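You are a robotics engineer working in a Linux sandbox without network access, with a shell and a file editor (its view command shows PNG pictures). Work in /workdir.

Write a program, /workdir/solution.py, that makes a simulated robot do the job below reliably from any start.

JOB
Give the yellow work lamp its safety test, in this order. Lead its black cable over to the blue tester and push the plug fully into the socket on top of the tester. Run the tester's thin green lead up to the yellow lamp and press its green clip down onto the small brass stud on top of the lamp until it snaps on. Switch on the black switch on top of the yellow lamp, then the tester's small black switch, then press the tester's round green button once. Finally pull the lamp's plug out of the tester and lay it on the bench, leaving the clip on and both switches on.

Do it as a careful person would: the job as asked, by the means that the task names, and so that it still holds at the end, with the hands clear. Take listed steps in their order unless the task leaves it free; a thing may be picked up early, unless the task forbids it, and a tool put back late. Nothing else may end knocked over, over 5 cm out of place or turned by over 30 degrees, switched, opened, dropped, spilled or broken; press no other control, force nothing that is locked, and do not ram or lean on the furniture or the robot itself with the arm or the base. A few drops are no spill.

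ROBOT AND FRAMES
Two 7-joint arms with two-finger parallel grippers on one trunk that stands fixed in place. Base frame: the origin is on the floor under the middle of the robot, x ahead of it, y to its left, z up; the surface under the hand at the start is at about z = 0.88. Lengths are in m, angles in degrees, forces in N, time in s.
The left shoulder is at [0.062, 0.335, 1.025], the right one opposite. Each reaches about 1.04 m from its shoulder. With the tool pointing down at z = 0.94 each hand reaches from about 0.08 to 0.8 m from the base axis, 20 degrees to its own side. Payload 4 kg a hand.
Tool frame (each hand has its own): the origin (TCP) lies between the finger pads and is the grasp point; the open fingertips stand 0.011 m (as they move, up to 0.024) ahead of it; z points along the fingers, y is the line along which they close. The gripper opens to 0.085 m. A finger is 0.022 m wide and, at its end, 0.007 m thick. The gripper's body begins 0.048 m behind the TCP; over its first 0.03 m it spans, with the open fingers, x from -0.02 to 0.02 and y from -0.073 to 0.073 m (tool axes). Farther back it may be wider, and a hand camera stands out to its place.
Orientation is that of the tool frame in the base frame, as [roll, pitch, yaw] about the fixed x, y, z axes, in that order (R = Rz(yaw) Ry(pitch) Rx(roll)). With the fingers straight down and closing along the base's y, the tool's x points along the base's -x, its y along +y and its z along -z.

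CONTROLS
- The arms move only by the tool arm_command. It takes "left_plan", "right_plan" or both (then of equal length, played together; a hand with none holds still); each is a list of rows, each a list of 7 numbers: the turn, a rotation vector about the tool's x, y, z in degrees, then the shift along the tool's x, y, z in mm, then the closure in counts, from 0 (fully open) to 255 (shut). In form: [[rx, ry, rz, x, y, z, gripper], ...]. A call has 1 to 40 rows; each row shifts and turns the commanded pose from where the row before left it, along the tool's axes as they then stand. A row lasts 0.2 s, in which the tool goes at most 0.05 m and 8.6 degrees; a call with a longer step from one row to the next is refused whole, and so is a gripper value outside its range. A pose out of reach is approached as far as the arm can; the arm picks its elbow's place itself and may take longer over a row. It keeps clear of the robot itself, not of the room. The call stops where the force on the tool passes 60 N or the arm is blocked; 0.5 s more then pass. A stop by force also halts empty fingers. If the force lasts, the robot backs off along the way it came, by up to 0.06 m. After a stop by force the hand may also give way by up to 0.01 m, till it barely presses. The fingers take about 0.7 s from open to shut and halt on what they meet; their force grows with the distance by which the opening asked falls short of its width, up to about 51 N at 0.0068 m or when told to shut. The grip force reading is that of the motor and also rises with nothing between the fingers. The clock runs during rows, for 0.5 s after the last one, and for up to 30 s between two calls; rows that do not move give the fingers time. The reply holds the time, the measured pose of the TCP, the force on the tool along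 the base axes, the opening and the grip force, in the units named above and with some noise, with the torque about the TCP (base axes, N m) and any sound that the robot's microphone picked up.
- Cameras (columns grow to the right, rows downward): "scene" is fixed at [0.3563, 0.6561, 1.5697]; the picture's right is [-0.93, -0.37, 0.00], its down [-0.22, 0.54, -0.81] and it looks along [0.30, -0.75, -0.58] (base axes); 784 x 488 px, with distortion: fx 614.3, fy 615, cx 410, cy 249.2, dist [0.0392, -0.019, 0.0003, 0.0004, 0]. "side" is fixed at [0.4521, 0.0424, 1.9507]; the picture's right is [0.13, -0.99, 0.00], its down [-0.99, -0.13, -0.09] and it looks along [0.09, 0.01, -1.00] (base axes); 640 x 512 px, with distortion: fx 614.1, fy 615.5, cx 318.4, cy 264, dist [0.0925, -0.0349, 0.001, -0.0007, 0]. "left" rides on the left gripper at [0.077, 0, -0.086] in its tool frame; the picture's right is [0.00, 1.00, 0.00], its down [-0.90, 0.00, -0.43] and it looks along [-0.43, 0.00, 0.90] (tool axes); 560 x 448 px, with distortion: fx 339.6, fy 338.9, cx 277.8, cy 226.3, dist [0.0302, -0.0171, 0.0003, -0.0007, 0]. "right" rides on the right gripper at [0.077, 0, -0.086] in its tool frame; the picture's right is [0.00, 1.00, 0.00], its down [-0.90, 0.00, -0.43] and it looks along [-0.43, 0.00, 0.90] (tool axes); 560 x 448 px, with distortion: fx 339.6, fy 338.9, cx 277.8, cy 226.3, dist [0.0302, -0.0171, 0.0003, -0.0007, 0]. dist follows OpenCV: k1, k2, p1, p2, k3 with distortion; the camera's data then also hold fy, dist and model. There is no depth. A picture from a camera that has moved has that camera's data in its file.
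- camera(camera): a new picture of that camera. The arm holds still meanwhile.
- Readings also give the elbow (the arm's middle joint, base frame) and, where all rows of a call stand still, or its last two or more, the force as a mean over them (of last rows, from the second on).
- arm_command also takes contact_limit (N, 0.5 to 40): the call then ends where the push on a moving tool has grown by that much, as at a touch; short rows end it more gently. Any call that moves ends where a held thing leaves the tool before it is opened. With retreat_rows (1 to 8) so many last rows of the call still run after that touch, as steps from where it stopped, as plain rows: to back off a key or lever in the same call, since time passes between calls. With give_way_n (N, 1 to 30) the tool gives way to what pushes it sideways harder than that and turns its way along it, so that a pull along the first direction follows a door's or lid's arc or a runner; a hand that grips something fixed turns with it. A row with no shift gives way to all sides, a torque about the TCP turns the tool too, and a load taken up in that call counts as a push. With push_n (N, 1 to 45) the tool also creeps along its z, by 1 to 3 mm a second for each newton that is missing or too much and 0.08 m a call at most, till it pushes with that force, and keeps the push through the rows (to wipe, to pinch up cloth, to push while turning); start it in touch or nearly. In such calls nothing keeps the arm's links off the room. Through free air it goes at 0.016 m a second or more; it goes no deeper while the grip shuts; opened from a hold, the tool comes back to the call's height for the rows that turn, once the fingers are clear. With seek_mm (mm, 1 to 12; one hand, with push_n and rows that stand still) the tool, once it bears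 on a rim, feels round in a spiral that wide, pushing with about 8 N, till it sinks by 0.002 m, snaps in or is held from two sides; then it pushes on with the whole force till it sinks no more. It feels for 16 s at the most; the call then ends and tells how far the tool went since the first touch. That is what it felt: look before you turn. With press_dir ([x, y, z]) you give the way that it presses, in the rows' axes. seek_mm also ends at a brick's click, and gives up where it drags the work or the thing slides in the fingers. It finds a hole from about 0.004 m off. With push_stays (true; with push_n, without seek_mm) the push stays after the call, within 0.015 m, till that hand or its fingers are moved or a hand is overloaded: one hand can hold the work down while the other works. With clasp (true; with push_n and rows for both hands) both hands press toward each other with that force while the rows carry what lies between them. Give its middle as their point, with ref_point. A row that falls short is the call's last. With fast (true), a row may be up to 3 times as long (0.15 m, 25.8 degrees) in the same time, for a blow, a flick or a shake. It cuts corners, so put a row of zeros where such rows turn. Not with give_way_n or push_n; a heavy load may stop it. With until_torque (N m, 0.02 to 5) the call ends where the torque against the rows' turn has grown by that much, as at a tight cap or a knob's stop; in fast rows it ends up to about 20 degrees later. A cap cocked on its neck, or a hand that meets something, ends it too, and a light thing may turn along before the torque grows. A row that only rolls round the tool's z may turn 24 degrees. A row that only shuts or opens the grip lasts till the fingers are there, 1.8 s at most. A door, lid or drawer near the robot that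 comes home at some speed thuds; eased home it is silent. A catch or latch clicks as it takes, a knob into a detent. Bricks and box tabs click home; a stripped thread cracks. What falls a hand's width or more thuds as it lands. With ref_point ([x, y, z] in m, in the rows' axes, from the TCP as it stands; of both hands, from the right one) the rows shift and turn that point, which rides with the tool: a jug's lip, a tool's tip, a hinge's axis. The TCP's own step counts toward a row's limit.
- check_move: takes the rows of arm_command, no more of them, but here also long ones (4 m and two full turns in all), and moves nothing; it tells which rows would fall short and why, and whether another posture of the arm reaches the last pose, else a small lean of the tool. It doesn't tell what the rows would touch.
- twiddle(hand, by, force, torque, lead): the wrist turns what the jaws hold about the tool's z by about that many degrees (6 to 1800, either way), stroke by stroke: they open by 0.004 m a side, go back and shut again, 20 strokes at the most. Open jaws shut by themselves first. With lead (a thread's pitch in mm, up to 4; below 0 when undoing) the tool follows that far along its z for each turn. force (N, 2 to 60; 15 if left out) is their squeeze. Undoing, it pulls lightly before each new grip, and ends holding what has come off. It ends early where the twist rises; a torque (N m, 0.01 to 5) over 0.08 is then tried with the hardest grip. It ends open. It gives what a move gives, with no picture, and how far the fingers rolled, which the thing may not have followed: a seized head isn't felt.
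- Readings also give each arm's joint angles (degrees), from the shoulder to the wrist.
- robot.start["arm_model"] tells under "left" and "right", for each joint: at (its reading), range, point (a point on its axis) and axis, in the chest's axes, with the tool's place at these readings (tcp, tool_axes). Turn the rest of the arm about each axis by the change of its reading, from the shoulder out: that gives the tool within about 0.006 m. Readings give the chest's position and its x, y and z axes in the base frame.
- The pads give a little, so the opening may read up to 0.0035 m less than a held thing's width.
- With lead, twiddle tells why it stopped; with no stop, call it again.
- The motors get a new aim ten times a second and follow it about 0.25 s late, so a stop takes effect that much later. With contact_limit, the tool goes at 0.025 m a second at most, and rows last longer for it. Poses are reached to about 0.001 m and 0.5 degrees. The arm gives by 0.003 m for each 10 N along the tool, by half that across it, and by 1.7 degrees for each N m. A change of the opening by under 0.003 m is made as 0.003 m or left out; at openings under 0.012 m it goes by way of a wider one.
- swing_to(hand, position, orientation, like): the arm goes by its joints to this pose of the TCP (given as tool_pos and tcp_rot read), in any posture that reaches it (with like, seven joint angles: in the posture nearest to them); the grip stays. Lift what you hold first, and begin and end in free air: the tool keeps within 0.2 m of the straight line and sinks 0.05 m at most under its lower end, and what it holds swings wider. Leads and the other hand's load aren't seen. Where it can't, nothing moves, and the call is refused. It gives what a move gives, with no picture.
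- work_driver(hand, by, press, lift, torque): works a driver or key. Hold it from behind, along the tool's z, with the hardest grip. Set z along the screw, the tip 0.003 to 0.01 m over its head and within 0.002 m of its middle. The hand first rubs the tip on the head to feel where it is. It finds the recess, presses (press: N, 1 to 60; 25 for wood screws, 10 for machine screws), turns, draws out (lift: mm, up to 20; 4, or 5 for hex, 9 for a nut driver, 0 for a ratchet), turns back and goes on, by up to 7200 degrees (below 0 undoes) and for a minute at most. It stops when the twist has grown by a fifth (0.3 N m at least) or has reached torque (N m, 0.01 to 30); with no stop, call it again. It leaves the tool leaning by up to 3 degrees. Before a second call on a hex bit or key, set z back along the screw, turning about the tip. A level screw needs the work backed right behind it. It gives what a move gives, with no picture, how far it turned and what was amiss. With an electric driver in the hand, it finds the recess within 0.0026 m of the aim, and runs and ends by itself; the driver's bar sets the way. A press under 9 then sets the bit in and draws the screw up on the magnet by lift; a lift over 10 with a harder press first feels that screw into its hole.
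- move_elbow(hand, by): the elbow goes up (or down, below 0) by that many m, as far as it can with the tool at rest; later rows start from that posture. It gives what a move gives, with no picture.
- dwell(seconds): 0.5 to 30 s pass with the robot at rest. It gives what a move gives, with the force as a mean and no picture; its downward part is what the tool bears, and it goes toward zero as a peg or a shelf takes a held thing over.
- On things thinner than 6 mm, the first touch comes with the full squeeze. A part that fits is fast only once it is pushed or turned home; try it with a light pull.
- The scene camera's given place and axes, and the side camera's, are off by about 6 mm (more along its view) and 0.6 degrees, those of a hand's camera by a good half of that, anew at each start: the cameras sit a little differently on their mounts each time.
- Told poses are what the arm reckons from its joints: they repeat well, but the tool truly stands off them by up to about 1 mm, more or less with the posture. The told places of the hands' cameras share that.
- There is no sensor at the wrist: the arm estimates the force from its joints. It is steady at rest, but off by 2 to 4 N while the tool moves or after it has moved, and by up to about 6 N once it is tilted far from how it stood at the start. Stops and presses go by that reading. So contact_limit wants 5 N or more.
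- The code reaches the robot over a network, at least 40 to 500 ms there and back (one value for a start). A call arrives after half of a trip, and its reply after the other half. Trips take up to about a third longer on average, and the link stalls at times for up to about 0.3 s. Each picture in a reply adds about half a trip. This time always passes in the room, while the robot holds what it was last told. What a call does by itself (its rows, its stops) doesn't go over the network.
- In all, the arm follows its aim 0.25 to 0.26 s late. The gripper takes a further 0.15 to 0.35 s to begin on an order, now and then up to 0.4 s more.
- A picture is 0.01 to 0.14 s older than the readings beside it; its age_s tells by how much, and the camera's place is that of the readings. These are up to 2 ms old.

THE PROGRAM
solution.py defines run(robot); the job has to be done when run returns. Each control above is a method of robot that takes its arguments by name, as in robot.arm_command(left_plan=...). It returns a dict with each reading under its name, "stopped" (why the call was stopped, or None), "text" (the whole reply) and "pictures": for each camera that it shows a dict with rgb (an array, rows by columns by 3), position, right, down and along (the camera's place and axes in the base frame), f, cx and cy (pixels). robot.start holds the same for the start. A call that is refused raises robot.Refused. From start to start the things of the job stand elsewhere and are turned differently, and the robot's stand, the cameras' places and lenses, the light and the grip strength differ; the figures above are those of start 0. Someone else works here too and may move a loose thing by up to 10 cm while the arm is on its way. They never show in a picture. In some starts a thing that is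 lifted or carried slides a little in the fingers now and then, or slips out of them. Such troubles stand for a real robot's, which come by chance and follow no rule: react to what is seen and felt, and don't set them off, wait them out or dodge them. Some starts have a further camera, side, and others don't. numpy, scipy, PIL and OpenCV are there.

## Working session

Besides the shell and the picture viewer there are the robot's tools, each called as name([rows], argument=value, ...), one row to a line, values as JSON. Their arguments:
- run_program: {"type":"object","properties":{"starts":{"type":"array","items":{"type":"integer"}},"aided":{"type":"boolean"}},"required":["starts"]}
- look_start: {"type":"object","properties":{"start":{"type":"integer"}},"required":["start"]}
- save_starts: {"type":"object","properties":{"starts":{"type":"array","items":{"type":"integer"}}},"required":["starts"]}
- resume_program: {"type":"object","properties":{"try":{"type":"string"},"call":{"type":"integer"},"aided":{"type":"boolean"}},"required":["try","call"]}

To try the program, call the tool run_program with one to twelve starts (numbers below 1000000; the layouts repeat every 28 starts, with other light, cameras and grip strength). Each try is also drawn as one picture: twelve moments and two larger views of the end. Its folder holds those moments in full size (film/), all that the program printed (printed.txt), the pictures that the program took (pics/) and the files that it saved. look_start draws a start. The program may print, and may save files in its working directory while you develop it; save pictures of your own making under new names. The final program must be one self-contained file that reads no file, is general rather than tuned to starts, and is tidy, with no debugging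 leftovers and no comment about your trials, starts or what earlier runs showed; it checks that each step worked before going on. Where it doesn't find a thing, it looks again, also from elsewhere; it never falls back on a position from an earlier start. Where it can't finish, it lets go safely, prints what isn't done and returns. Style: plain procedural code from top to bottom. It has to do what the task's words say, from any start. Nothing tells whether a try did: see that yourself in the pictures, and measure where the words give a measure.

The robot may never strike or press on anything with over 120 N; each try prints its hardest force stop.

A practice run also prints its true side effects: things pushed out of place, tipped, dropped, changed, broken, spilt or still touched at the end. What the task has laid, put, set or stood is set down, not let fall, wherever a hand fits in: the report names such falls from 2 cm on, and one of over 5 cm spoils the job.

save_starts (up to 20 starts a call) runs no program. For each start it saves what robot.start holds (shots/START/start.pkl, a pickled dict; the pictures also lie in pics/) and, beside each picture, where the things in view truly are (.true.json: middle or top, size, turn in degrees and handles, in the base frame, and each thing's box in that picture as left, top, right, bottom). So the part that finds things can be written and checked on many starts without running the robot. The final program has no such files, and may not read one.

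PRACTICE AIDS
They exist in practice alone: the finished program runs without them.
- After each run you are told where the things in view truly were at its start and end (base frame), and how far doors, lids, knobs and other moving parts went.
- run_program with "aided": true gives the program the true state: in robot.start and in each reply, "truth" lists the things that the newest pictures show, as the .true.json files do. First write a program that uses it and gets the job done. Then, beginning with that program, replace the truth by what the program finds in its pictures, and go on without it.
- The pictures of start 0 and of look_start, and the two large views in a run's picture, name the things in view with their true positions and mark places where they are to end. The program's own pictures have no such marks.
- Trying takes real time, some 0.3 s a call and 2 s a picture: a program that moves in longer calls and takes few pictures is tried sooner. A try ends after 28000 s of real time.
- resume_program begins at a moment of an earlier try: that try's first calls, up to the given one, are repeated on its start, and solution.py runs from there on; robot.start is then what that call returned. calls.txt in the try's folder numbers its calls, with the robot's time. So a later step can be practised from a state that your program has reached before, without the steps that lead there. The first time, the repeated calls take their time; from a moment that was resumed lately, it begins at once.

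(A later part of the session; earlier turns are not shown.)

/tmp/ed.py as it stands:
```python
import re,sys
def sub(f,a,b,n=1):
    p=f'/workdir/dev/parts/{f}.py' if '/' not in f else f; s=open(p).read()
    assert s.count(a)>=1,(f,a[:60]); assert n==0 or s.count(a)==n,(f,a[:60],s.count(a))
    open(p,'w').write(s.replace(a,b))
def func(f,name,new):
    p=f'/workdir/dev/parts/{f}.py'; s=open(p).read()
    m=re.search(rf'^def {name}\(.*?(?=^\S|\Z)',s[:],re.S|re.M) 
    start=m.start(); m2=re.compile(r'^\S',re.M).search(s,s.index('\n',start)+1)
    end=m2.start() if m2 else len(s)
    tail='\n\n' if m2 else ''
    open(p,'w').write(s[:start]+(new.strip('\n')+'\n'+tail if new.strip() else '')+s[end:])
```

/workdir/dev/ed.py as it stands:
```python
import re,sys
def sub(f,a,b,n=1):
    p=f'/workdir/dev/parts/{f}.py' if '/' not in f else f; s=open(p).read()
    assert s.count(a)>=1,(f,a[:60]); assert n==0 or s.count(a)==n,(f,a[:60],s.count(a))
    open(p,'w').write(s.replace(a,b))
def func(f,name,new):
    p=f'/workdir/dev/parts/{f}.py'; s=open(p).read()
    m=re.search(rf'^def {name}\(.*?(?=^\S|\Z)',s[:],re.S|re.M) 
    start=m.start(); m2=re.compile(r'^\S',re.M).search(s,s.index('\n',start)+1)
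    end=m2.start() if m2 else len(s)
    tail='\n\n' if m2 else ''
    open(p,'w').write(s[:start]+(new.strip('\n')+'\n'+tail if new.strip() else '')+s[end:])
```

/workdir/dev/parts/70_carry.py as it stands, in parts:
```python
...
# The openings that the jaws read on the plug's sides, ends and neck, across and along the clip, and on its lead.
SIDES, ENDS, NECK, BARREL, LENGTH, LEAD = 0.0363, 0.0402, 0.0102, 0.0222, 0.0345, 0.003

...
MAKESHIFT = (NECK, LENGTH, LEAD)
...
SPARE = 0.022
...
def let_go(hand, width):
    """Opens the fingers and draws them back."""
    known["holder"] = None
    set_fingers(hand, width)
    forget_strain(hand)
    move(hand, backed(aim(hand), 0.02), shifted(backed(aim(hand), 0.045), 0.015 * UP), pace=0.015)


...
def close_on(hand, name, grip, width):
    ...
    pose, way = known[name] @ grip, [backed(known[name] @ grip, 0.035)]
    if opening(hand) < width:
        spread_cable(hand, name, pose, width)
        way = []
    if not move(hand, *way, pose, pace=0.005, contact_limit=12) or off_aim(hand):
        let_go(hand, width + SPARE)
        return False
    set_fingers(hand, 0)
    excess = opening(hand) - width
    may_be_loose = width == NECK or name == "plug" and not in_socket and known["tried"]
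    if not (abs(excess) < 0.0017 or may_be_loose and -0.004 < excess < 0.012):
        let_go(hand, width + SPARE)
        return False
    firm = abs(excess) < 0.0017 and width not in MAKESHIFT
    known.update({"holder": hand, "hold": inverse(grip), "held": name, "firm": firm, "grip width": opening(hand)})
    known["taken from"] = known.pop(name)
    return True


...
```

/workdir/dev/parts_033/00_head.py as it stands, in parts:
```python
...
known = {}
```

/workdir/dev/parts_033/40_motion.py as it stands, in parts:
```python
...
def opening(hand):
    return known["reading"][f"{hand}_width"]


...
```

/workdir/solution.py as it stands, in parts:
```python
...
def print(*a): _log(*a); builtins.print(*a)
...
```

View /tmp/a.png

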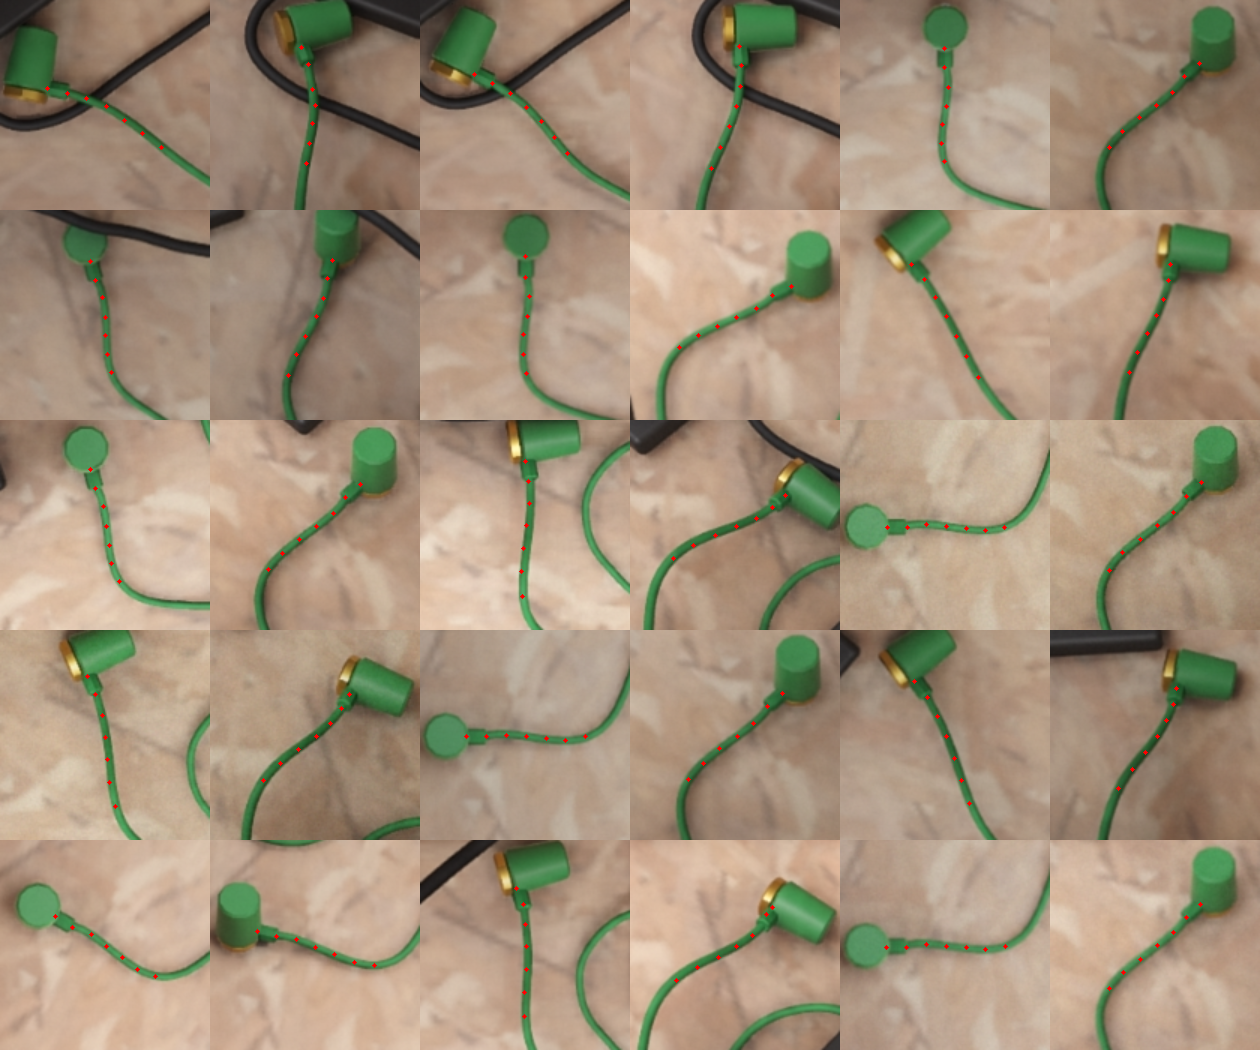

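```bash
cd /workdir; cat dev/mkres2.py; cut -c1-200 dev/x_state.py | head -30; head -5 runs/033_start80/calls.txt; sed -n 140,147p runs/033_start80/calls.txt | cut -c1-150; cat dev/build.sh
```

```text
"""python3 dev/mkres2.py RUN:CALL ... > dev/x_state.py : resume clip_on with empty hands"""
import sys,re,pickle,subprocess,numpy as np
print('\n\nSTATES = {}')
for a in sys.argv[1:]:
    r,c=a.split(':'); out=subprocess.run(['python3','/workdir/dev/mkres.py',r,c],capture_output=True,text=True).stdout
    L=open(f'/workdir/runs/{r}/trace.txt').read().split('\n'); end=next(i for i,l in enumerate(L) if re.search(rf'#{c} ',l))
    clip=next(re.search(r'clip (\[[^]]*\]) y',l)[1] for l in L[end:] if re.search(r'pic .*clip \[',l))
    print(f'STATES[{L[end].split()[0]}] = ',re.search(r'STATE = (.*)',out)[1],',',clip)
print('''
def run(robot):
    state, clip = STATES[min(STATES, key=lambda t: abs(t - robot.start["time_s"]))]
    known.clear()
    known.update({"robot": robot, "reading": robot.start, "random": np.random.default_rng(0), "sounds": [], "tried": [], "clip is on": False, "cable": np.zeros((0, 3))})
    known.update(state); known["holder"] = None
    known["closure"] = dict.fromkeys(HANDS, 0)
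    known["aim"] = {hand: measured(hand) for hand in HANDS}
    known["plug"] = socket_goals()[0][0]; known["clip"] = frame(position=clip)
    print("clip_on", clip_on())
    take_picture("scene")
    clear_away()
''')


STATES = {}
STATES[256.6] =  {'model': {'left': {'at': [24.1, 5.03, -6.32, 57.56, 0.61, 117.44, 149.94], 'range': [[-175.0, 175.0], [-126.0, 126.0], [-175.0, 175.0], [2.0, 145.0], [-175.0, 175.0], [-117.0, 117.0]
STATES[182.9] =  {'model': {'left': {'at': [26.54, 5.87, -4.49, 56.61, 0.49, 117.46, 149.24], 'range': [[-175.0, 175.0], [-126.0, 126.0], [-175.0, 175.0], [2.0, 145.0], [-175.0, 175.0], [-117.0, 117.0
STATES[183.0] =  {'model': {'left': {'at': [-106.68, -15.32, -82.62, 89.82, -15.21, 92.05, -156.2], 'range': [[-175.0, 175.0], [-126.0, 126.0], [-175.0, 175.0], [2.0, 145.0], [-175.0, 175.0], [-117.0,
STATES[183.3] =  {'model': {'left': {'at': [18.88, 6.1, -13.7, 56.54, 1.64, 117.42, 148.27], 'range': [[-175.0, 175.0], [-126.0, 126.0], [-175.0, 175.0], [2.0, 145.0], [-175.0, 175.0], [-117.0, 117.0]

def run(robot):
    state, clip = STATES[min(STATES, key=lambda t: abs(t - robot.start["time_s"]))]
    known.clear()
    known.update({"robot": robot, "reading": robot.start, "random": np.random.default_rng(0), "sounds": [], "tried": [], "clip is on": False, "cable": np.zeros((0, 3))})
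    known.update(state); known["holder"] = None
    known["closure"] = dict.fromkeys(HANDS, 0)
    known["aim"] = {hand: measured(hand) for hand in HANDS}
    known["plug"] = socket_goals()[0][0]; known["clip"] = frame(position=clip)
    print("clip_on", clip_on())
    take_picture("scene")
    clear_away()

1 8.0 s swing_to
2 9.5 s arm_command
3 18.4 s swing_to
4 18.6 s camera
5 19.0 s camera
140 321.1 s camera
141 327.7 s arm_command
142 328.0 s camera
143 331.3 s arm_command
144 332.6 s arm_command
145 334.4 s arm_command
146 336.3 s arm_command
147 340.6 s arm_command
#!/bin/bash
cd /workdir
cat dev/parts/*.py "$@" > solution.py
python3 -m py_compile solution.py && wc -l solution.py
```

```bash
cd /workdir; grep -n " 25[5-9]\.[0-9] s" runs/033_start80/calls.txt; dev/build.sh dev/x_state.py dev/trace.py
```

```text
114:114 255.3 s arm_command
115:115 256.6 s move_elbow
116:116 259.6 s arm_command
117:117 259.9 s camera
2094 solution.py
```

resume_program(try="032_start80", call=115, aided=true)

```text
start 80: the program ran to its end; ended at 451 s after 86 calls; force stops 0; side effects: none; picture: runs/034_start80/film.png
truly, at the start (base frame, m): yellow task lamp plug middle [0.875, -0.052, 0.902], turned -24.0 degrees; test outlet on top of the appliance tester middle [0.6, -0.195, 0.958], turned 90.0 degrees; yellow task lamp middle [0.664, 0.236, 0.967], turned 126.0 degrees; yellow task lamp switch middle [0.668, 0.239, 1.06], turned to -0.0 degrees (shut 0.0, open 60.0); appliance tester power switch middle [0.565, -0.035, 0.95], turned to -0.0 degrees (shut 0.0, open 60.0); appliance tester test button middle [0.57, -0.09, 0.944], slid to -0.0 (shut 0.0, open 0.004); voltage pen switch middle [0.417, -0.333, 0.908], turned to -0.0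 degrees (shut 0.0, open 60.0); voltage pen middle [0.407, -0.385, 0.891], turned 170.0 degrees; heat gun dial middle [0.505, -0.6, 1.095], turned to 0.0 degrees (shut 0.0, open 120.0); earth test lead middle [0.459, -0.034, 0.883]; electrician bench second drawer middle [0.526, -0.312, 0.762], slid to 0.0 (shut 0.0, open 0.34); white flex offcut middle [0.382, 0.025, 0.883]; green earth clip middle [0.52, 0.12, 0.897], turned -90.0 degrees; heat gun lead middle [0.762, -0.528, 1.041]
truly, at the end (base frame, m): yellow task lamp plug middle [0.6, -0.195, 0.979], turned 90.0 degrees; test outlet on top of the appliance tester middle [0.6, -0.195, 0.958], turned 90.0 degrees; yellow task lamp middle [0.664, 0.236, 0.967], turned 126.0 degrees; yellow task lamp switch middle [0.668, 0.239, 1.06], turned to -0.0 degrees (shut 0.0, open 60.0); appliance tester power switch middle [0.565, -0.035, 0.95], turned to -0.0 degrees (shut 0.0, open 60.0); appliance tester test button middle [0.57, -0.09, 0.944], slid to -0.0 (shut 0.0, open 0.004); heat gun dial middle [0.505, -0.6, 1.095], turned to 0.0 degrees (shut 0.0, open 120.0); green earth clip middle [0.64, 0.269, 1.071], turned -67.0 degrees; red task lamp switch middle [0.645, 0.43, 1.06], turned to -0.0 degrees (shut 0.0, open 60.0); voltage pen switch middle [0.417, -0.333, 0.908], turned to -0.0 degrees (shut 0.0, open 60.0); voltage pen middle [0.407, -0.385, 0.891], turned 170.0 degrees; red task lamp middle [0.65, 0.43, 0.967], turned -90.0 degrees; ceiling rose middle [0.76, 0.41, 1.467], turned -89.0 degrees; ceiling rose middle [0.76, 0.31, 1.467], turned -89.0 degrees; cross screwdriver middle [0.753, -0.25, 1.465], turned -92.0 degrees; ceiling rose middle [0.76, 0.21, 1.467], turned -88.0 degrees
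truly, parts that move: yellow task lamp switch turns from 0 (shut) to 60 (open) degrees: -0 at the start, -0 to -0 on the way, -0 at the end; appliance tester power switch turns from 0 (shut) to 60 (open) degrees: -0 at the start, -0 to -0 on the way, -0 at the end; appliance tester test button slides from 0 (shut) to 4 (open) mm: -0 at the start, -0 to -0 on the way, -0 at the end; voltage pen switch turns from 0 (shut) to 60 (open) degrees: -0 at the start, -0 to -0 on the way, -0 at the end; heat gun dial turns from 0 (shut) to 120 (open) degrees: 0 at the start, 0 to 0 on the way, 0 at the end; electrician bench second drawer slides from 0 (shut) to 340 (open) mm: 0 at the start, 0 to 0 on the way, 0 at the end; red task lamp switch turns from 0 (shut) to 60 (open) degrees: -0 at the start, -0 to -0 on the way, -0 at the end; electrician bench first drawer slides from 0 (shut) to 340 (open) mm: 0 at the start, 0 to 0 on the way, 0 at the end
clip_on True
```

```bash
cd /workdir; grep -n "close_on" runs/034_start80/trace.txt | cut -c1-140; dev/build.sh; awk 'length>120' solution.py; python3 - <<'EOF'
import ast,re
s=open('/workdir/solution.py').read(); t=ast.parse(s)
names=[n.name for n in t.body if isinstance(n,ast.FunctionDef)]
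for n in t.body:
    if isinstance(n,ast.Assign):
        for x in ast.walk(n.targets[0]):
            if isinstance(x,ast.Name): names.append(x.id)
for n in names:
    if len(re.findall(rf'\b{n}\b',s))<2: print('unused',n)
print(len(names),len(set(names)))
EOF
cat dev/parts/20_arm.py dev/parts/30_room.py dev/parts/40_motion.py
```

```text
40: 293.3    close_on right clip [[-11.2, -58.9, -20.9] [82.9, -24.3, 116.3]] 0.003
44: 298.5    close_on -> True
114: 369.4    close_on left clip [[-20.1, -7.6, 22.0] [180.0, -50.0, 20.7]] 0.022
121: 378.4    close_on -> False
147: 403.2    close_on left clip [[-14.2, -4.8, 20.8] [180.0, 40.0, -161.5]] 0.022
152: 408.4    close_on -> True
1995 solution.py
207 207


# ---------------------------------------------------------------- model of the arms

def arm_chain(hand, angles):
    """Tool poses, joint points and joint axes for a stack of joint angles."""
    model = known["model"][hand]
    count = len(angles)
    rotation, origin = np.tile(np.eye(3), (count, 1, 1)), np.tile(known["chest"], (count, 1))
    points, axes = np.empty((count, 7, 3)), np.empty((count, 7, 3))
    for joint in range(7):
        point, axis = np.array(model["point"][joint]), unit(model["axis"][joint])
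        points[:, joint], axes[:, joint] = rotation @ point + origin, rotation @ axis
        angle = np.radians(angles[:, joint] - model["at"][joint])[:, None, None]
        skew = np.cross(np.eye(3), axis)
        rotation = rotation @ (np.eye(3) + np.sin(angle) * skew + (1 - np.cos(angle)) * (skew @ skew))
        origin = points[:, joint] - rotation @ point
    tool = np.tile(np.eye(4), (count, 1, 1))
    tool[:, :3, :3] = rotation @ unit(model["tool_axes"]).T
    tool[:, :3, 3] = rotation @ model["tcp"] + origin
    return tool, points, axes


def jacobian(tool, points, axes):
    return np.concatenate([np.cross(axes, tool[:, None, :3, 3] - points), axes], axis=2).transpose(0, 2, 1)


def pose_error(tool, goal):
    spin = goal[:, :3, :3] @ tool[:, :3, :3].transpose(0, 2, 1)
    return np.hstack([goal[:, :3, 3] - tool[:, :3, 3], Rotation.from_matrix(spin).as_rotvec()])


def step_joints(hand, angles, goal, rounds):
    """Joint angles nearer to the goal poses by the least joint motion, as the arm chooses them."""
    for _ in range(rounds):
        tool, points, axes = arm_chain(hand, angles)
        slope = jacobian(tool, points, axes)
        pull = np.linalg.solve(slope @ slope.transpose(0, 2, 1) + 1e-4 * np.eye(6), pose_error(tool, goal)[..., None])
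        change = np.degrees(slope.transpose(0, 2, 1) @ pull)[..., 0]
        angles = angles + change / np.maximum(1, np.abs(change).max(axis=1, keepdims=True) / 25)
    return angles


def elbow_up(hand, goal):
    """Joint angles for a stack of tool poses, with the elbow above the line from shoulder to wrist."""
    _, points, _ = arm_chain(hand, np.zeros((1, 7)))
    upper, fore = np.linalg.norm(points[0, 3] - points[0, 1]), np.linalg.norm(points[0, 5] - points[0, 3])
    line = goal[:, :3, 3] - WRIST_TO_TCP * goal[:, :3, 2] - points[0, 1]
    span = np.clip(np.linalg.norm(line, axis=1), 0.2, upper + fore - 0.004)
    angles = np.zeros((len(goal), 7))
    angles[:, 0] = -bearing(line) if hand == "left" else bearing(line)
    angles[:, 1] = angle_between(line, UP) - np.degrees(np.arccos((upper**2 + span**2 - fore**2) / (2 * upper * span)))
    angles[:, 3] = 180 - np.degrees(np.arccos((upper**2 + fore**2 - span**2) / (2 * upper * fore)))
    angles[:, 5] = 45.0
    for _ in range(12):
        tool, points, axes = arm_chain(hand, angles)
        wrist = axes[:, 4:].transpose(0, 2, 1)
        normal = wrist.transpose(0, 2, 1) @ wrist + 0.02 * np.eye(3)
        change = np.degrees(np.linalg.solve(normal, wrist.transpose(0, 2, 1) @ pose_error(tool, goal)[:, 3:, None]))
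        angles[:, 4:] += np.clip(change[..., 0], -35, 35)
    return step_joints(hand, angles, goal, 5)


def elbow_aside(points):
    """How far the elbow stands off the upright plane through shoulder and wrist."""
    return np.abs(np.sum((points[:, 3] - points[:, 1]) * unit(np.cross(points[:, 5] - points[:, 1], UP)), axis=1))


def tip_reach(width):
    """How far the fingertips stand ahead of the TCP at this opening."""
    return 0.024 - 0.013 * (width / OPEN) ** 2.3


def hand_balls(width):
    """Balls (x, y, z, radius) in the tool frame that cover the hand at this opening."""
    tip, half = tip_reach(width), width / 2
    finger = [(x, half + 0.004, tip - back, 0.004) for x in (-0.007, 0.007) for back in (0.004, 0.016, 0.03)]
    finger += [(0, half + 0.013, tip - 0.036, 0.014), (0, 0.5 * half + 0.028, tip - 0.058, 0.02),
               (0, 0.25 * half + 0.042, -0.07, 0.021), (0.06, 0.027, -0.172, 0.034), (-0.048, 0.01, -0.1, 0.021)]
    body = [(0, 0, -0.075, 0.032), (0, 0, -0.11, 0.042), (0.083, 0, -0.098, 0.025), (-0.048, 0, -0.125, 0.027)]
    body += [(0, 0, z, 0.048) for z in (-0.15, -0.19, -0.23, -0.27)]
    return np.array(finger + [(x, -y, z, radius) for x, y, z, radius in finger] + body)


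def arm_balls(tool, points, width, load=None):
    """Centres and radii of balls that cover hand, load and arm, for stacks of postures."""
    balls = hand_balls(width) if load is None else np.vstack([hand_balls(width), load])
    centres = [balls[:, :3] @ tool[:, :3, :3].transpose(0, 2, 1) + tool[:, None, :3, 3]]
    radii = [balls[:, 3]]
    upper_arm, forearm = (0.055, 0.05, 0.05, 0.05, 0.055, 0.07), (0.06, 0.047, 0.045, 0.05, 0.06)
    for first, last, sizes in ((1, 3, upper_arm), (3, 5, forearm)):
        share = np.linspace(0, 1, len(sizes) + 1)[1:, None]
        centres.append(points[:, None, first] * (1 - share) + points[:, None, last] * share)
        radii.append(sizes)
    return np.concatenate(centres, axis=1), np.concatenate(radii)


# ---------------------------------------------------------------- what the arms must keep off

def named_boxes():
    """Boxes round the furniture and round the things found so far, with some room to spare."""
    boxes = {"bench": box(frame(), (0.24, -2, 0.7), (1.2, 0.7, BENCH_Z)),
             "trunk": box(frame(), (-0.2, -0.42, 0.7), (0.17, 0.42, 0.9))}
    if "tester" in known:
        for name, (low, high) in FIXTURES.items():
            boxes[name] = box(known["tester"], low, high)
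    for name in ("lamp", "other lamp"):
        if name in known:
            spare = 0.0 if name == "lamp" else 0.012
            for part, (low, high) in LAMP_PARTS.items():
                boxes[f"{name} {part}"] = box(known[name], np.array(low) - spare, np.array(high) + spare)
    if "clip" in known:
        boxes["clip"] = box(known["clip"], (-0.01, -0.01, -0.017), (0.01, 0.01, 0.017))
    if "plug" in known:
        boxes["plug"] = box(known["plug"], -PLUG_HALF - 0.002, PLUG_HALF + 0.002)
    return boxes


def obstacles(leave_out=()):
    return [obstacle for name, obstacle in named_boxes().items() if name not in leave_out]


def boxes_of(*words):
    return [obstacle for name, obstacle in named_boxes().items() if name.endswith(words)]


def room_at(points, boxes):
    return np.min([box_distance(obstacle, points) for obstacle in boxes], axis=0)


def clearance(hand, angles, width, load=None, leave_out=()):
    """Least room between the arm and anything else for a stack of postures; negative past a joint's limit."""
    tool, points, _ = arm_chain(hand, angles)
    centres, radii = arm_balls(tool, points, width, load)
    room = (room_at(centres, obstacles(leave_out)) - radii).min(axis=1)
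    if "other arm" not in leave_out:
        other = other_hand(hand)
        other_tool, other_points, _ = arm_chain(other, joints(other)[None])
        other_centres, other_radii = arm_balls(other_tool, other_points, OPEN)
        big = other_radii > 0.012
        gaps = cdist(centres.reshape(-1, 3), other_centres[0, big]) - other_radii[big]
        room = np.minimum(room, (gaps.min(axis=1).reshape(len(angles), -1) - radii).min(axis=1) - 0.025)
    limits = np.array(known["model"][hand]["range"]) + [3, -3]
    limits[3, 0] = 16.0
    outside = ((angles < limits[:, 0]) | (angles > limits[:, 1])).any(axis=1)
    return np.where(outside, -1.0, room)


def awkwardness(hand, poses, width, load=None, leave_out=()):
    """A cost for each of these tool poses with the elbow up; infinite where it is blocked or out of reach."""
    cost = np.full(len(poses), np.inf)
    wrist = poses[:, :3, 3] - WRIST_TO_TCP * poses[:, :3, 2]
    near = np.flatnonzero((np.linalg.norm(wrist - shoulder(hand), axis=1) < 0.725) & (poses[:, 2, 2] < 0.3))
    if len(near):
        angles = elbow_up(hand, poses[near])
        room = clearance(hand, angles, width, load, leave_out)
        fine = np.abs(pose_error(arm_chain(hand, angles)[0], poses[near])).max(axis=1) < 0.001
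        fine &= (np.abs(angles[:, 5]) > 12) & (room > 0.001)
        strains = [1 - room / 0.025, 1.5 - angles[:, 3] / 35, angles[:, 3] / 15 - 7.3, np.abs(angles[:, 4]) / 50 - 0.7,
                   np.minimum(1.8 - angles[:, 5] / 22, 1.9), np.abs(angles[:, 6]) / 50 - 2]
        cost[near[fine]] = (np.maximum(strains, 0) ** 2).sum(axis=0)[fine]
    return cost


def effort(hand, poses):
    """A cost for the leverage that an upright push or pull at these tool poses has on shoulder and wrist."""
    reach = np.linalg.norm(poses[:, :2, 3] - shoulder(hand)[:2], axis=1)
    return (reach / 0.6) ** 4 + 4 * (1 - poses[:, 2, 2] ** 2) ** 2


def trace(hand, routes, width, load=None, leave_out=()):
    """Plays routes (lists of poses from the present one on) on the model; gives a cost each, infinite if blocked."""
    routes = np.asarray(routes)
    angles = np.tile(joints(hand), (len(routes), 1))
    first = arm_chain(hand, angles[:1])[0][0]
    least = min(0.001, clearance(hand, angles[:1], width, load, leave_out)[0] - 0.001)
    cost, alive, behind = np.zeros(len(routes)), np.arange(len(routes)), np.tile(first, (len(routes), 1, 1))
    for leg in range(routes.shape[1]):
        error = pose_error(behind, routes[:, leg])
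        length = np.linalg.norm(error[:, :3], axis=1) + 0.15 * np.linalg.norm(error[:, 3:], axis=1)
        steps = int(length[alive].max() / 0.02) + 1
        for goal in between(behind, routes[:, leg], np.arange(1, steps + 1) / steps):
            moved = step_joints(hand, angles[alive], goal[alive], 3)
            room = clearance(hand, moved, width, load, leave_out)
            tool, points, _ = arm_chain(hand, moved)
            fine = np.abs(pose_error(tool, goal[alive])).max(axis=1) < 0.002
            swing = np.abs(moved - angles[alive]).max(axis=1)
            cramped = np.clip(1 - room / 0.04, 0, 1) ** 2 + np.clip(1 - moved[:, 3] / 30, 0, 1)
            cramped += np.clip(1 - np.abs(moved[:, 5]) / 25, 0, 1) + (elbow_aside(points) / 0.25) ** 2
            cost[alive] += length[alive] / steps * (1 + 6 * cramped) + 0.002 * swing
            angles[alive] = moved
            alive = alive[fine & (room > least) & (swing < 25)]
            if not len(alive):
                return np.full(len(routes), np.inf)
        behind = routes[:, leg]
    return np.where(np.isin(np.arange(len(routes)), alive), cost, np.inf)


def detours(hand, goal, count, spread):
    """Routes to goal over two poses on the way, scattered round the straight way and round the joints' way."""
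    start, random = aim(hand), known["random"]
    shares = np.array([[1 / 3], [2 / 3]])
    by_joints = arm_chain(hand, joints(hand) * (1 - shares) + elbow_up(hand, goal[None]) * shares)[0]
    ways = [np.array(between(start, goal, shares[:, 0])), by_joints]
    routes = [[*way, goal] for way in ways]
    for index in range(count):
        size = spread * random.uniform(0.15, 1)
        common = random.normal(0, 0.08, 3) + [-0.03, 0, 0.08]
        vias = []
        for via, end in zip(ways[index % 2], (start, goal)):
            near_end = via[:3, 3] + random.uniform(0, 1) * (end[:3, 3] - via[:3, 3])
            spin = Rotation.from_rotvec(size * random.normal(0, 0.25, 3)).as_matrix()
            vias.append(frame(spin @ via[:3, :3], near_end + size * (common + random.normal(0, 0.04, 3))))
        routes.append([*vias, goal])
    return np.array(routes)


# ---------------------------------------------------------------- moving the arms

def other_hand(hand):
    return HANDS[hand == "left"]


def shoulder(hand):
    return np.array(known["model"][hand]["point"][1]) + known["chest"]


def joints(hand):
    return np.array(known["reading"][f"{hand}_joint angles"], float)


def measured(hand):
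    reading = known["reading"]
    rotation = Rotation.from_euler("xyz", reading[f"{hand}_tcp_rot"], degrees=True).as_matrix()
    return frame(rotation, reading[f"{hand}_tool_pos"])


def aim(hand):
    """The pose that the hand was last told to take."""
    return known["aim"][hand]


def force(hand):
    return np.array(known["reading"][f"{hand}_wrist_force"], float)


def opening(hand):
    return known["reading"][f"{hand}_width"]


def call(control, **arguments):
    """Uses one of the robot's controls and keeps the readings and the sounds of its reply."""
    reply = getattr(known["robot"], control)(**arguments)
    known["sounds"] += [line for line in reply["text"].splitlines() if line.startswith("heard")]
    if control != "camera":
        known["reading"] = reply
    return reply


def listen():
    known["sounds"] = []


def heard(sound):
    """Whether there was such a sound since listening began."""
    return any(sound in line for line in known["sounds"])


def plan_of(hand, rows):
    return {f"{hand}_plan": [[float(value) for value in row] + [known["closure"][hand]] for row in rows]}


def send(hand, rows, **options):
    """Plays rows on one hand; tells whether they ran to their end."""
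    for first in range(0, len(rows), 40):
        call("arm_command", **plan_of(hand, rows[first:first + 40]), **options)
        if known["reading"]["stopped"] or "push_n" in options:
            known["aim"][hand] = measured(hand)
            return not known["reading"]["stopped"]
    return True


def rows_along(start, poses, pace):
    rows = []
    for goal in poses:
        shift = goal[:3, 3] - start[:3, 3]
        spin = Rotation.from_matrix(start[:3, :3].T @ goal[:3, :3]).as_rotvec(degrees=True)
        count = int(max(np.linalg.norm(shift) / pace, np.linalg.norm(spin) / min(8.0, 300 * pace))) + 1
        for pose in between(start, goal, np.arange(count) / count):
            rows.append(np.r_[spin / count, 1000 * pose[:3, :3].T @ shift / count])
        start = goal
    return rows


def move(hand, *poses, pace=0.035, **options):
    """Straight moves through these poses, at pace metres a row; tells whether nothing stopped them."""
    rows = rows_along(aim(hand), poses, pace)
    known["aim"][hand] = poses[-1]
    return send(hand, rows + [np.zeros(6)], **options)


def move_both(goals):
    """Straight moves of both hands at once, well above the bench."""
    rows = {hand: rows_along(aim(hand), [goals[hand]], 0.04) for hand in HANDS}
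    count = max(map(len, rows.values())) + 1
    plans = [plan_of(hand, rows[hand] + [np.zeros(6)] * (count - len(rows[hand]))) for hand in HANDS]
    call("arm_command", **plans[0], **plans[1])
    known["aim"] = {hand: measured(hand) if known["reading"]["stopped"] else goals[hand] for hand in HANDS}


def off_aim(hand):
    return distance_between(aim(hand), measured(hand)) > 0.003 or turn_between(aim(hand), measured(hand)) > 1.5


def forget_strain(hand):
    """In free air: lets the arm catch up with its aim, or else makes the aim agree with the arm."""
    if off_aim(hand):
        send(hand, [np.zeros(6)] * 3)
    if off_aim(hand):
        known["aim"][hand] = measured(hand)


def settle_at(hand, goal, pace=0.015):
    """Moves to a pose in free air and takes out what the arm misses it by."""
    move(hand, goal, pace=pace)
    for _ in range(2):
        if distance_between(goal, measured(hand)) < 0.0009 and turn_between(goal, measured(hand)) < 0.9:
            break
        move(hand, between(aim(hand), aim(hand) @ inverse(measured(hand)) @ goal, [0.75])[0])


def want_fingers(hand, width):
    """Sets the opening that the next rows ask for."""
    known["closure"][hand] = int(np.clip(round(255 * (1 - width / OPEN)), 0, 255))


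def set_fingers(hand, width):
    want_fingers(hand, width)
    send(hand, [np.zeros(6)])


def press(hand, push, rows=7, **options):
    """Pushes straight down with this force."""
    down = -aim(hand)[2, :3]
    send(hand, [np.zeros(6)] * rows, push_n=push, press_dir=down.tolist(), **options)


def press_till_snap(hand, pushes):
    """Presses harder and harder till something snaps in, then eases off; tells whether it did."""
    for push in pushes:
        if not heard("snap"):
            press(hand, push)
    if not heard("snap") and force(hand)[2] > 38:
        send(hand, [np.r_[0, 0, 0, -aim(hand)[2, :3]]] * 5 + [np.zeros(6)] * 2)
    press(hand, 2, rows=5)
    return heard("snap")


def raise_elbow(hand):
    ideal = arm_chain(hand, elbow_up(hand, aim(hand)[None]))[1][0, 3]
    elbow = np.array(known["reading"][f"{hand}_elbow"])
    if np.linalg.norm(ideal - elbow) > 0.06 and ideal[2] - elbow[2] > 0.005:
        try:
            call("move_elbow", hand=hand, by=float(ideal[2] - elbow[2]))
        except known["robot"].Refused:
            return


def travel(hand, goal, load=None, leave_out=(), pace=0.04, extra_cost=None):
    """Takes the hand to a pose by a way that is clear of everything known; tells whether it got there."""
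    forget_strain(hand)
    width = max(opening(hand), OPEN * (1 - known["closure"][hand] / 255))
    for count, spread in ((40, 0.7), (200, 1.3), (400, 1.8)):
        routes = detours(hand, goal, count, spread)
        cost = trace(hand, routes, width, load, leave_out)
        if extra_cost:
            cost = cost + [extra_cost(route) for route in routes]
        if np.isfinite(cost.min()):
            if not move(hand, *routes[np.argmin(cost)], pace=pace):
                return False
            raise_elbow(hand)
            forget_strain(hand)
            if 0.003 < distance_between(goal, aim(hand)) < 0.03:
                move(hand, goal, pace=0.01)
            return distance_between(goal, measured(hand)) < 0.008
    return False


def mirrored(hand, position, heading, tilt):
    """A pose of the left hand, or its mirror image for the right one."""
    side = 1 if hand == "left" else -1
    return tool_pose(np.array(position) * [1, side, 1], side * heading, tilt)


def rest_pose(hand):
    return mirrored(hand, (0.42, 0.36, 1.27), 0, 35)


def swing(hand, goal, angles):
    """Takes the hand to a pose by its joints, in the posture nearest to these angles, if the arm can."""
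    orientation = Rotation.from_matrix(goal[:3, :3]).as_euler("xyz", degrees=True).tolist()
    try:
        call("swing_to", hand=hand, position=goal[:3, 3].tolist(), orientation=orientation, like=angles.tolist())
    except known["robot"].Refused:
        return
    known["aim"][hand] = measured(hand) if known["reading"]["stopped"] else goal


def swing_to_rest(hand):
    """Swings a hand that is well above the bench to its rest, in the posture with the elbow up."""
    swing(hand, rest_pose(hand), elbow_up(hand, rest_pose(hand)[None])[0])
    forget_strain(hand)


def swing_elbow_in(hand):
    """Swings the elbow inward with the tool at rest; that shares an upward pull out among the shoulder's joints."""
    goal, angles = aim(hand), joints(hand)[None]
    upright = elbow_up(hand, goal[None])[0]
    for _ in range(6):
        for _ in range(4):
            free = np.linalg.svd(jacobian(*arm_chain(hand, angles))[0])[2][-1]
            angles = step_joints(hand, angles + 6 * np.sign(free[0]) * free, goal[None], 2)
        if joints(hand)[0] - upright[0] > 41 or clearance(hand, angles, opening(hand))[0] < 0.005:
            break
        swing(hand, goal, angles[0])
    forget_strain(hand)


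def park(hand):
    """Takes an empty hand back to its rest."""
    goal = rest_pose(hand)
    if (distance_between(aim(hand), goal) > 0.01 or turn_between(aim(hand), goal) > 3) and not travel(hand, goal):
        return False
    if np.abs(joints(hand) - elbow_up(hand, goal[None])[0]).max() > 20:
        swing_to_rest(hand)
    return True
```

```bash
cd /workdir; sed -n 112,122p runs/034_start80/trace.txt | cut -c1-200; sed -n 147,153p runs/034_start80/trace.txt | cut -c1-200; cat dev/clipsum.py | head -20; python3 dev/clipsum.py runs/032* 2>/dev/null | grep -i "close\|w 0.0[12]" | cut -c1-150 | head -50
```

```text
 369.4    #49 move_ L 0  [473.6, 71.0, 949.1] [-179.8, 45.7, -91.5] q [71, 61, 55, 59, 175, -99, -114] F [1.3, -0.7, -0.3] w 0.0452 ['left hand out of reach, approached as far as the arm can: ro']
 369.4    travel left [[474.6, 72.4, 947.1] [180.0, 46.0, -91.3]] -> True cpu 0.5
 369.4    close_on left clip [[-20.1, -7.6, 22.0] [180.0, -50.0, 20.7]] 0.022
 369.4      #50 pic left plug [0.6, -0.195, 0.979] y90.0 t0 lamp [0.664, 0.236, 0.967] y126.0 t0 clip [0.477, 0.136, 0.891] y167.0 t94
 369.4      fit (v50) [[476.1, 136.2, 889.8] [-106.6, 68.5, 163.2]] (14,8,5..5) -> ([[475.7, 136.7, 890.0] [-105.4, 68.4, 164.4]],0.834)
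 373.1      #51 arm_c L 13 {'contact_limit': 12} [474.8, 110.8, 911.1] [179.6, 45.2, -91.8] q [76, 69, 74, 70, 160, -92, -101] F [-0.9, -0.8, 0.5] w 0.0452 
 375.1      #52 arm_c L 1  [474.6, 111.5, 911.3] [179.7, 45.1, -91.8] q [76, 68, 74, 71, 160, -91, -101] F [0.3, -1.0, -0.1] w 0.0199 
 376.5      #53 arm_c L 1  [474.6, 111.4, 911.3] [179.7, 45.1, -91.8] q [76, 68, 74, 71, 160, -91, -101] F [0.5, -1.0, 0.1] w 0.0445 
 378.4      #54 arm_c L 6  [473.9, 80.2, 958.7] [179.7, 45.1, -91.8] q [75, 66, 75, 61, 161, -101, -102] F [0.2, -0.9, 0.0] w 0.0445 
 378.4    close_on -> False
 378.4  take_hold -> None cpu 5.0
 403.2    close_on left clip [[-14.2, -4.8, 20.8] [180.0, 40.0, -161.5]] 0.022
 403.2      #64 pic left plug [0.6, -0.195, 0.979] y90.0 t0 lamp [0.664, 0.236, 0.967] y126.0 t0 clip [0.475, 0.136, 0.891] y163.0 t94
 403.2      fit (v64) [[474.6, 135.0, 889.8] [-99.0, 71.3, 168.3]] (14,8,5..5) -> ([[474.1, 135.7, 889.4] [-99.0, 71.7, 168.5]],0.836)
 406.9      #65 arm_c L 13 {'contact_limit': 12} [472.3, 113.0, 906.0] [179.1, -52.8, 87.4] q [46, 56, -7, 68, 38, 101, -148] F [0.4, -2.5, 0.6] w 0.0449 
 408.4      #66 arm_c L 1  [472.2, 112.9, 906.1] [179.1, -52.8, 87.4] q [46, 56, -7, 68, 38, 101, -147] F [0.4, -2.3, 0.7] w 0.0207 
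 408.4    close_on -> True
 408.4  take_hold -> left cpu 5.3
import sys,re
for d in sys.argv[1:]:
    T=open(d+'/trace.txt').read().split('\n'); on=False; out=[]
    for i,l in enumerate(T):
        if 'find_loose clip' in l: on=True
        if 'switch_on lamp' in l: on=False
        if not on: continue
        m=re.search(r'close_on (\w+) clip (\[\[.*?\]\]) ([\d.]+)',l)
        if m: out.append(f"\n   {l.split()[0]} grip {m[1][0]} {m[2].split('] ')[1][:-1]} {m[3]}")
        if 'close_on ->' in l:
            w=[x for x in T[i-4:i] if ' arm_c ' in x and ' 1  [' in x]; out.append('w'+'/'.join(re.search(r' w ([\d.]+)',x)[1] for x in w)+' '+l.split('-> ')[1].split()[0])
        if 'take_hold -> None' in l and '-> ()' in T[i-1]: out.append('NOPLAN')
        m=re.search(r"'push_n': (\d+)(.*?)\}",l)
        if m and m[1]!='2': out.append(('s' if 'seek' in m[2] else '')+m[1]+('*' if 'snap' in l else ''))
        if 'held thing' in l: out.append('SLIP')
        if 'blocked' in l: out.append('BLOCKED')
        if 'snap_clip ->' in l: out.append('snap:'+l.split('-> ')[1].split()[0])
        if 'check_hold' in l and '->' not in l: out.append('('+' '.join(re.search(r',([\d.]+)\)',x[x.rindex(']]'):])[1] for x in T[i+1:i+3] if ' fit ' in x)+')')
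        if 'contact_limit\': 6' in l and 'STOP' not in l and any('check_hold' in x for x in T[i-6:i]):
            t=[re.search(r'clip (\[[^]]*\]) y\S+ (t\d+)',x) for x in T[i-12:i] if ' pic ' in x]; out+=[m[1].replace(' ','')+m[2] for m in t[-1:] if m]
```

```bash
cd /workdir; python3 dev/clipsum.py runs/029* runs/031* runs/032* | grep -o "w[0-9./]* [TF][a-z]*" | sort | uniq -c | sort -k2 | head -50
```

```text
      1 w0.0211 True
      2 w0.0216 True
      2 w0.0218 True
      6 w0.022 True
      5 w0.0221 True
      3 w0.0223 True
     15 w0.0224 True
      2 w0.0228 True
      1 w0.0232 True
      1 w0.0248/0.045 False
      1 w0.0251/0.044 False
      1 w0.0441/0.0224 True
      1 w0.0443/0.0224 True
      1 w0.0444/0.0223 True
      4 w0.0444/0.0224 True
      1 w0.0445/0.0224 True
      1 w0.0447/0.0216 True
      1 w0.0448/0.022 True
      1 w0.0449/0.0221 True
      1 w0.045/0.022 True
      2 w0.0452 False
```

```bash
cd /workdir; cat > /tmp/e2.py <<'EOF'
import sys; sys.path.insert(0,'/workdir/dev')
from ed import *
sub('70_carry','0.0102, 0.0222, 0.0345','0.0102, 0.0217, 0.0345')
sub('70_carry','''    excess = opening(hand) - width
    may_be_loose = width == NECK or name == "plug" and not in_socket and known["tried"]
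    if not (abs(excess) < 0.0017 or may_be_loose and -0.004 < excess < 0.012):
        let_go(hand, width + SPARE)
        return False
    firm = abs(excess) < 0.0017 and width not in MAKESHIFT
''','''    excess = opening(hand) - width
    fits = abs(excess) < (0.0017 if name == "plug" else 0.0021)
    may_be_loose = width == NECK or name == "plug" and not in_socket and known["tried"]
    if not (fits or may_be_loose and -0.004 < excess < 0.012):
        let_go(hand, width + SPARE)
        return False
    firm = fits and width not in MAKESHIFT
''')
EOF
python3 /tmp/e2.py; cat dev/trace.py; dev/build.sh dev/trace.py
```

```text
# ---- development tracing
import warnings; warnings.simplefilter("ignore")
import pickle, time as _time, builtins, traceback
_LINES = []
def _log(*a): _LINES.append(" ".join(map(str, a)))
def print(*a): _log(*a); builtins.print(*a)
LOG = {"views": [], "depth": 0}
def _short(x):
    if isinstance(x, np.ndarray) and x.shape == (4, 4):
        return f"[{np.round(x[:3, 3] * 1000, 1).tolist()} {np.round(Rotation.from_matrix(x[:3, :3]).as_euler('xyz', degrees=True), 1).tolist()}]"
    if isinstance(x, np.ndarray): return str(np.round(x, 3).tolist()) if x.size < 7 else f"arr{x.shape}"
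    if isinstance(x, dict): return f"v{x.get('id')}" if 'rgb' in x else 'dict'
    if isinstance(x, (list, tuple)): return "(" + ",".join(_short(y) for y in x[:3]) + (f"..{len(x)})" if len(x) > 3 else ")")
    if isinstance(x, float): return f"{x:.3f}"
    return 'fn' if callable(x) else str(x)
def _say(*a): _log(f"{known['reading']['time_s']:6.1f}", "  " * LOG["depth"], *a)
def _wrap(name, enter=True):
    f = globals()[name]
    def g(*a, **k):
        if enter: _say(name, *[_short(x) for x in a]); LOG["depth"] += 1
        t = _time.process_time()
        try: r = f(*a, **k)
        finally:
            if enter: LOG["depth"] -= 1
        if not (name == 'fit' and LOG.get('quiet')):
            _say(name, *([] if enter else [_short(x) for x in a if not (isinstance(x, tuple) and len(x) in (3, 6))][:3]), "->", _short(r), *([f"cpu {_time.process_time() - t:.1f}"] if _time.process_time() - t > 0.5 else []))
        return r
    globals()[name] = g
_pose_in = pose_in
def pose_in(*a):
    LOG['quiet'] = True
    try: return _pose_in(*a)
    finally: LOG['quiet'] = False
for _n in "spread_cable bring_in_low check_hold swing_elbow_in close_on still_set pull_plug map_cable survey find_tester find_lamp find_loose check_lamp take_hold lay_down insert_plug push_plug_home snap_clip turn_lever lead_round_lamp switch_on run_test press_on_plug put_away unplug".split(): _wrap(_n)
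for _n in "best_find fit pose_in likely_places plan_carry best_goal switch_is_on socket_is_filled clip_is_on stud_evidence cable_near travel".split(): _wrap(_n, False)
_move = move
def move(hand, *poses, **k):
    q = joints(hand)[None]; a = arm_chain(hand, q)[0][0]
    if len(poses) == 3 and 'contact_limit' not in k:
        for p in poses:
            for g in between(a, p, np.arange(1, 16) / 15): q = step_joints(hand, q, g[None], 3)
            a = p
    r = _move(hand, *poses, **k)
    if len(poses) == 3 and 'contact_limit' not in k:
        e = np.linalg.norm(arm_chain(hand, q)[1][0, 3] - arm_chain(hand, joints(hand)[None])[1][0, 3])
        if e > 0.03: _say('ELBOW OFF', round(e, 3), 'predicted', np.round(q[0]).astype(int).tolist())
    return r
_display = display
def display(hand):
    d = _display(hand); _say('display', round(float(d @ LOG.get('d', d)), 2)); LOG['d'] = d; return d
class _Spy:
    def __init__(self, robot): self.r = robot; self.Refused = robot.Refused; self.start = robot.start; self.n = 0
    def __getattr__(self, name):
        def call(**k):
            self.n += 1
            r = getattr(self.r, name)(**k)
            if name == 'camera':
                LOG['truth'] = r.get('truth', []); return r
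            hs = [h for h in HANDS if h + '_plan' in k or k.get('hand') == h] or ['left']; h = hs[0]
            extra = [l[:60] for l in r['text'].split('\n') if l and not l.startswith(('left_', 'right_', 'left joints', 'right joints', 'chest', 'time_s', 'stops so'))]
            _log(f"{r['time_s']:6.1f}", "  " * LOG["depth"], f"#{self.n}", name[:5], ''.join(x[0].upper() for x in hs), len(k.get(h + '_plan', [])), {a: b for a, b in k.items() if a in ('push_n', 'seek_mm', 'contact_limit')} or '',
                  np.round(np.array(r[h + '_tool_pos']) * 1000, 1).tolist(), r[h + '_tcp_rot'], 'q', np.round(r[h + '_joint angles']).astype(int).tolist(), 'F', r[h + '_wrist_force'], 'w', r[h + '_width'], extra or '')
            return r
        return call
_take_picture = take_picture
def take_picture(camera):
    v = _take_picture(camera); v['id'] = known['robot'].n; v['truth'] = LOG.get('truth'); LOG['views'].append(v)
    ts = [f"{t['name'].split()[-1]} {t['centre']} y{t.get('yaw')} t{t.get('tilt')}" for t in v['truth'] or [] if t['name'] in ('yellow task lamp plug', 'green earth clip', 'yellow task lamp')]
    _say(f"#{v['id']} pic", camera, *(ts if LOG['depth'] != 1 or 'tester' in known else []))
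    return v
_run = run
def run(robot):
    try: _run(_Spy(robot))
    finally:
        open('trace.txt', 'w').write("\n".join(_LINES) + "\n")
        keep = lambda v: {k: x for k, x in v.items() if k not in ('black', 'yellow', 'green', 'blue', 'red', 'rgb')}
        pickle.dump({'views': [keep(v) for v in LOG['views']], 'known': {k: x for k, x in known.items() if k not in ('robot', 'survey', 'reading')}}, open('views.pkl', 'wb'))
2075 solution.py
```

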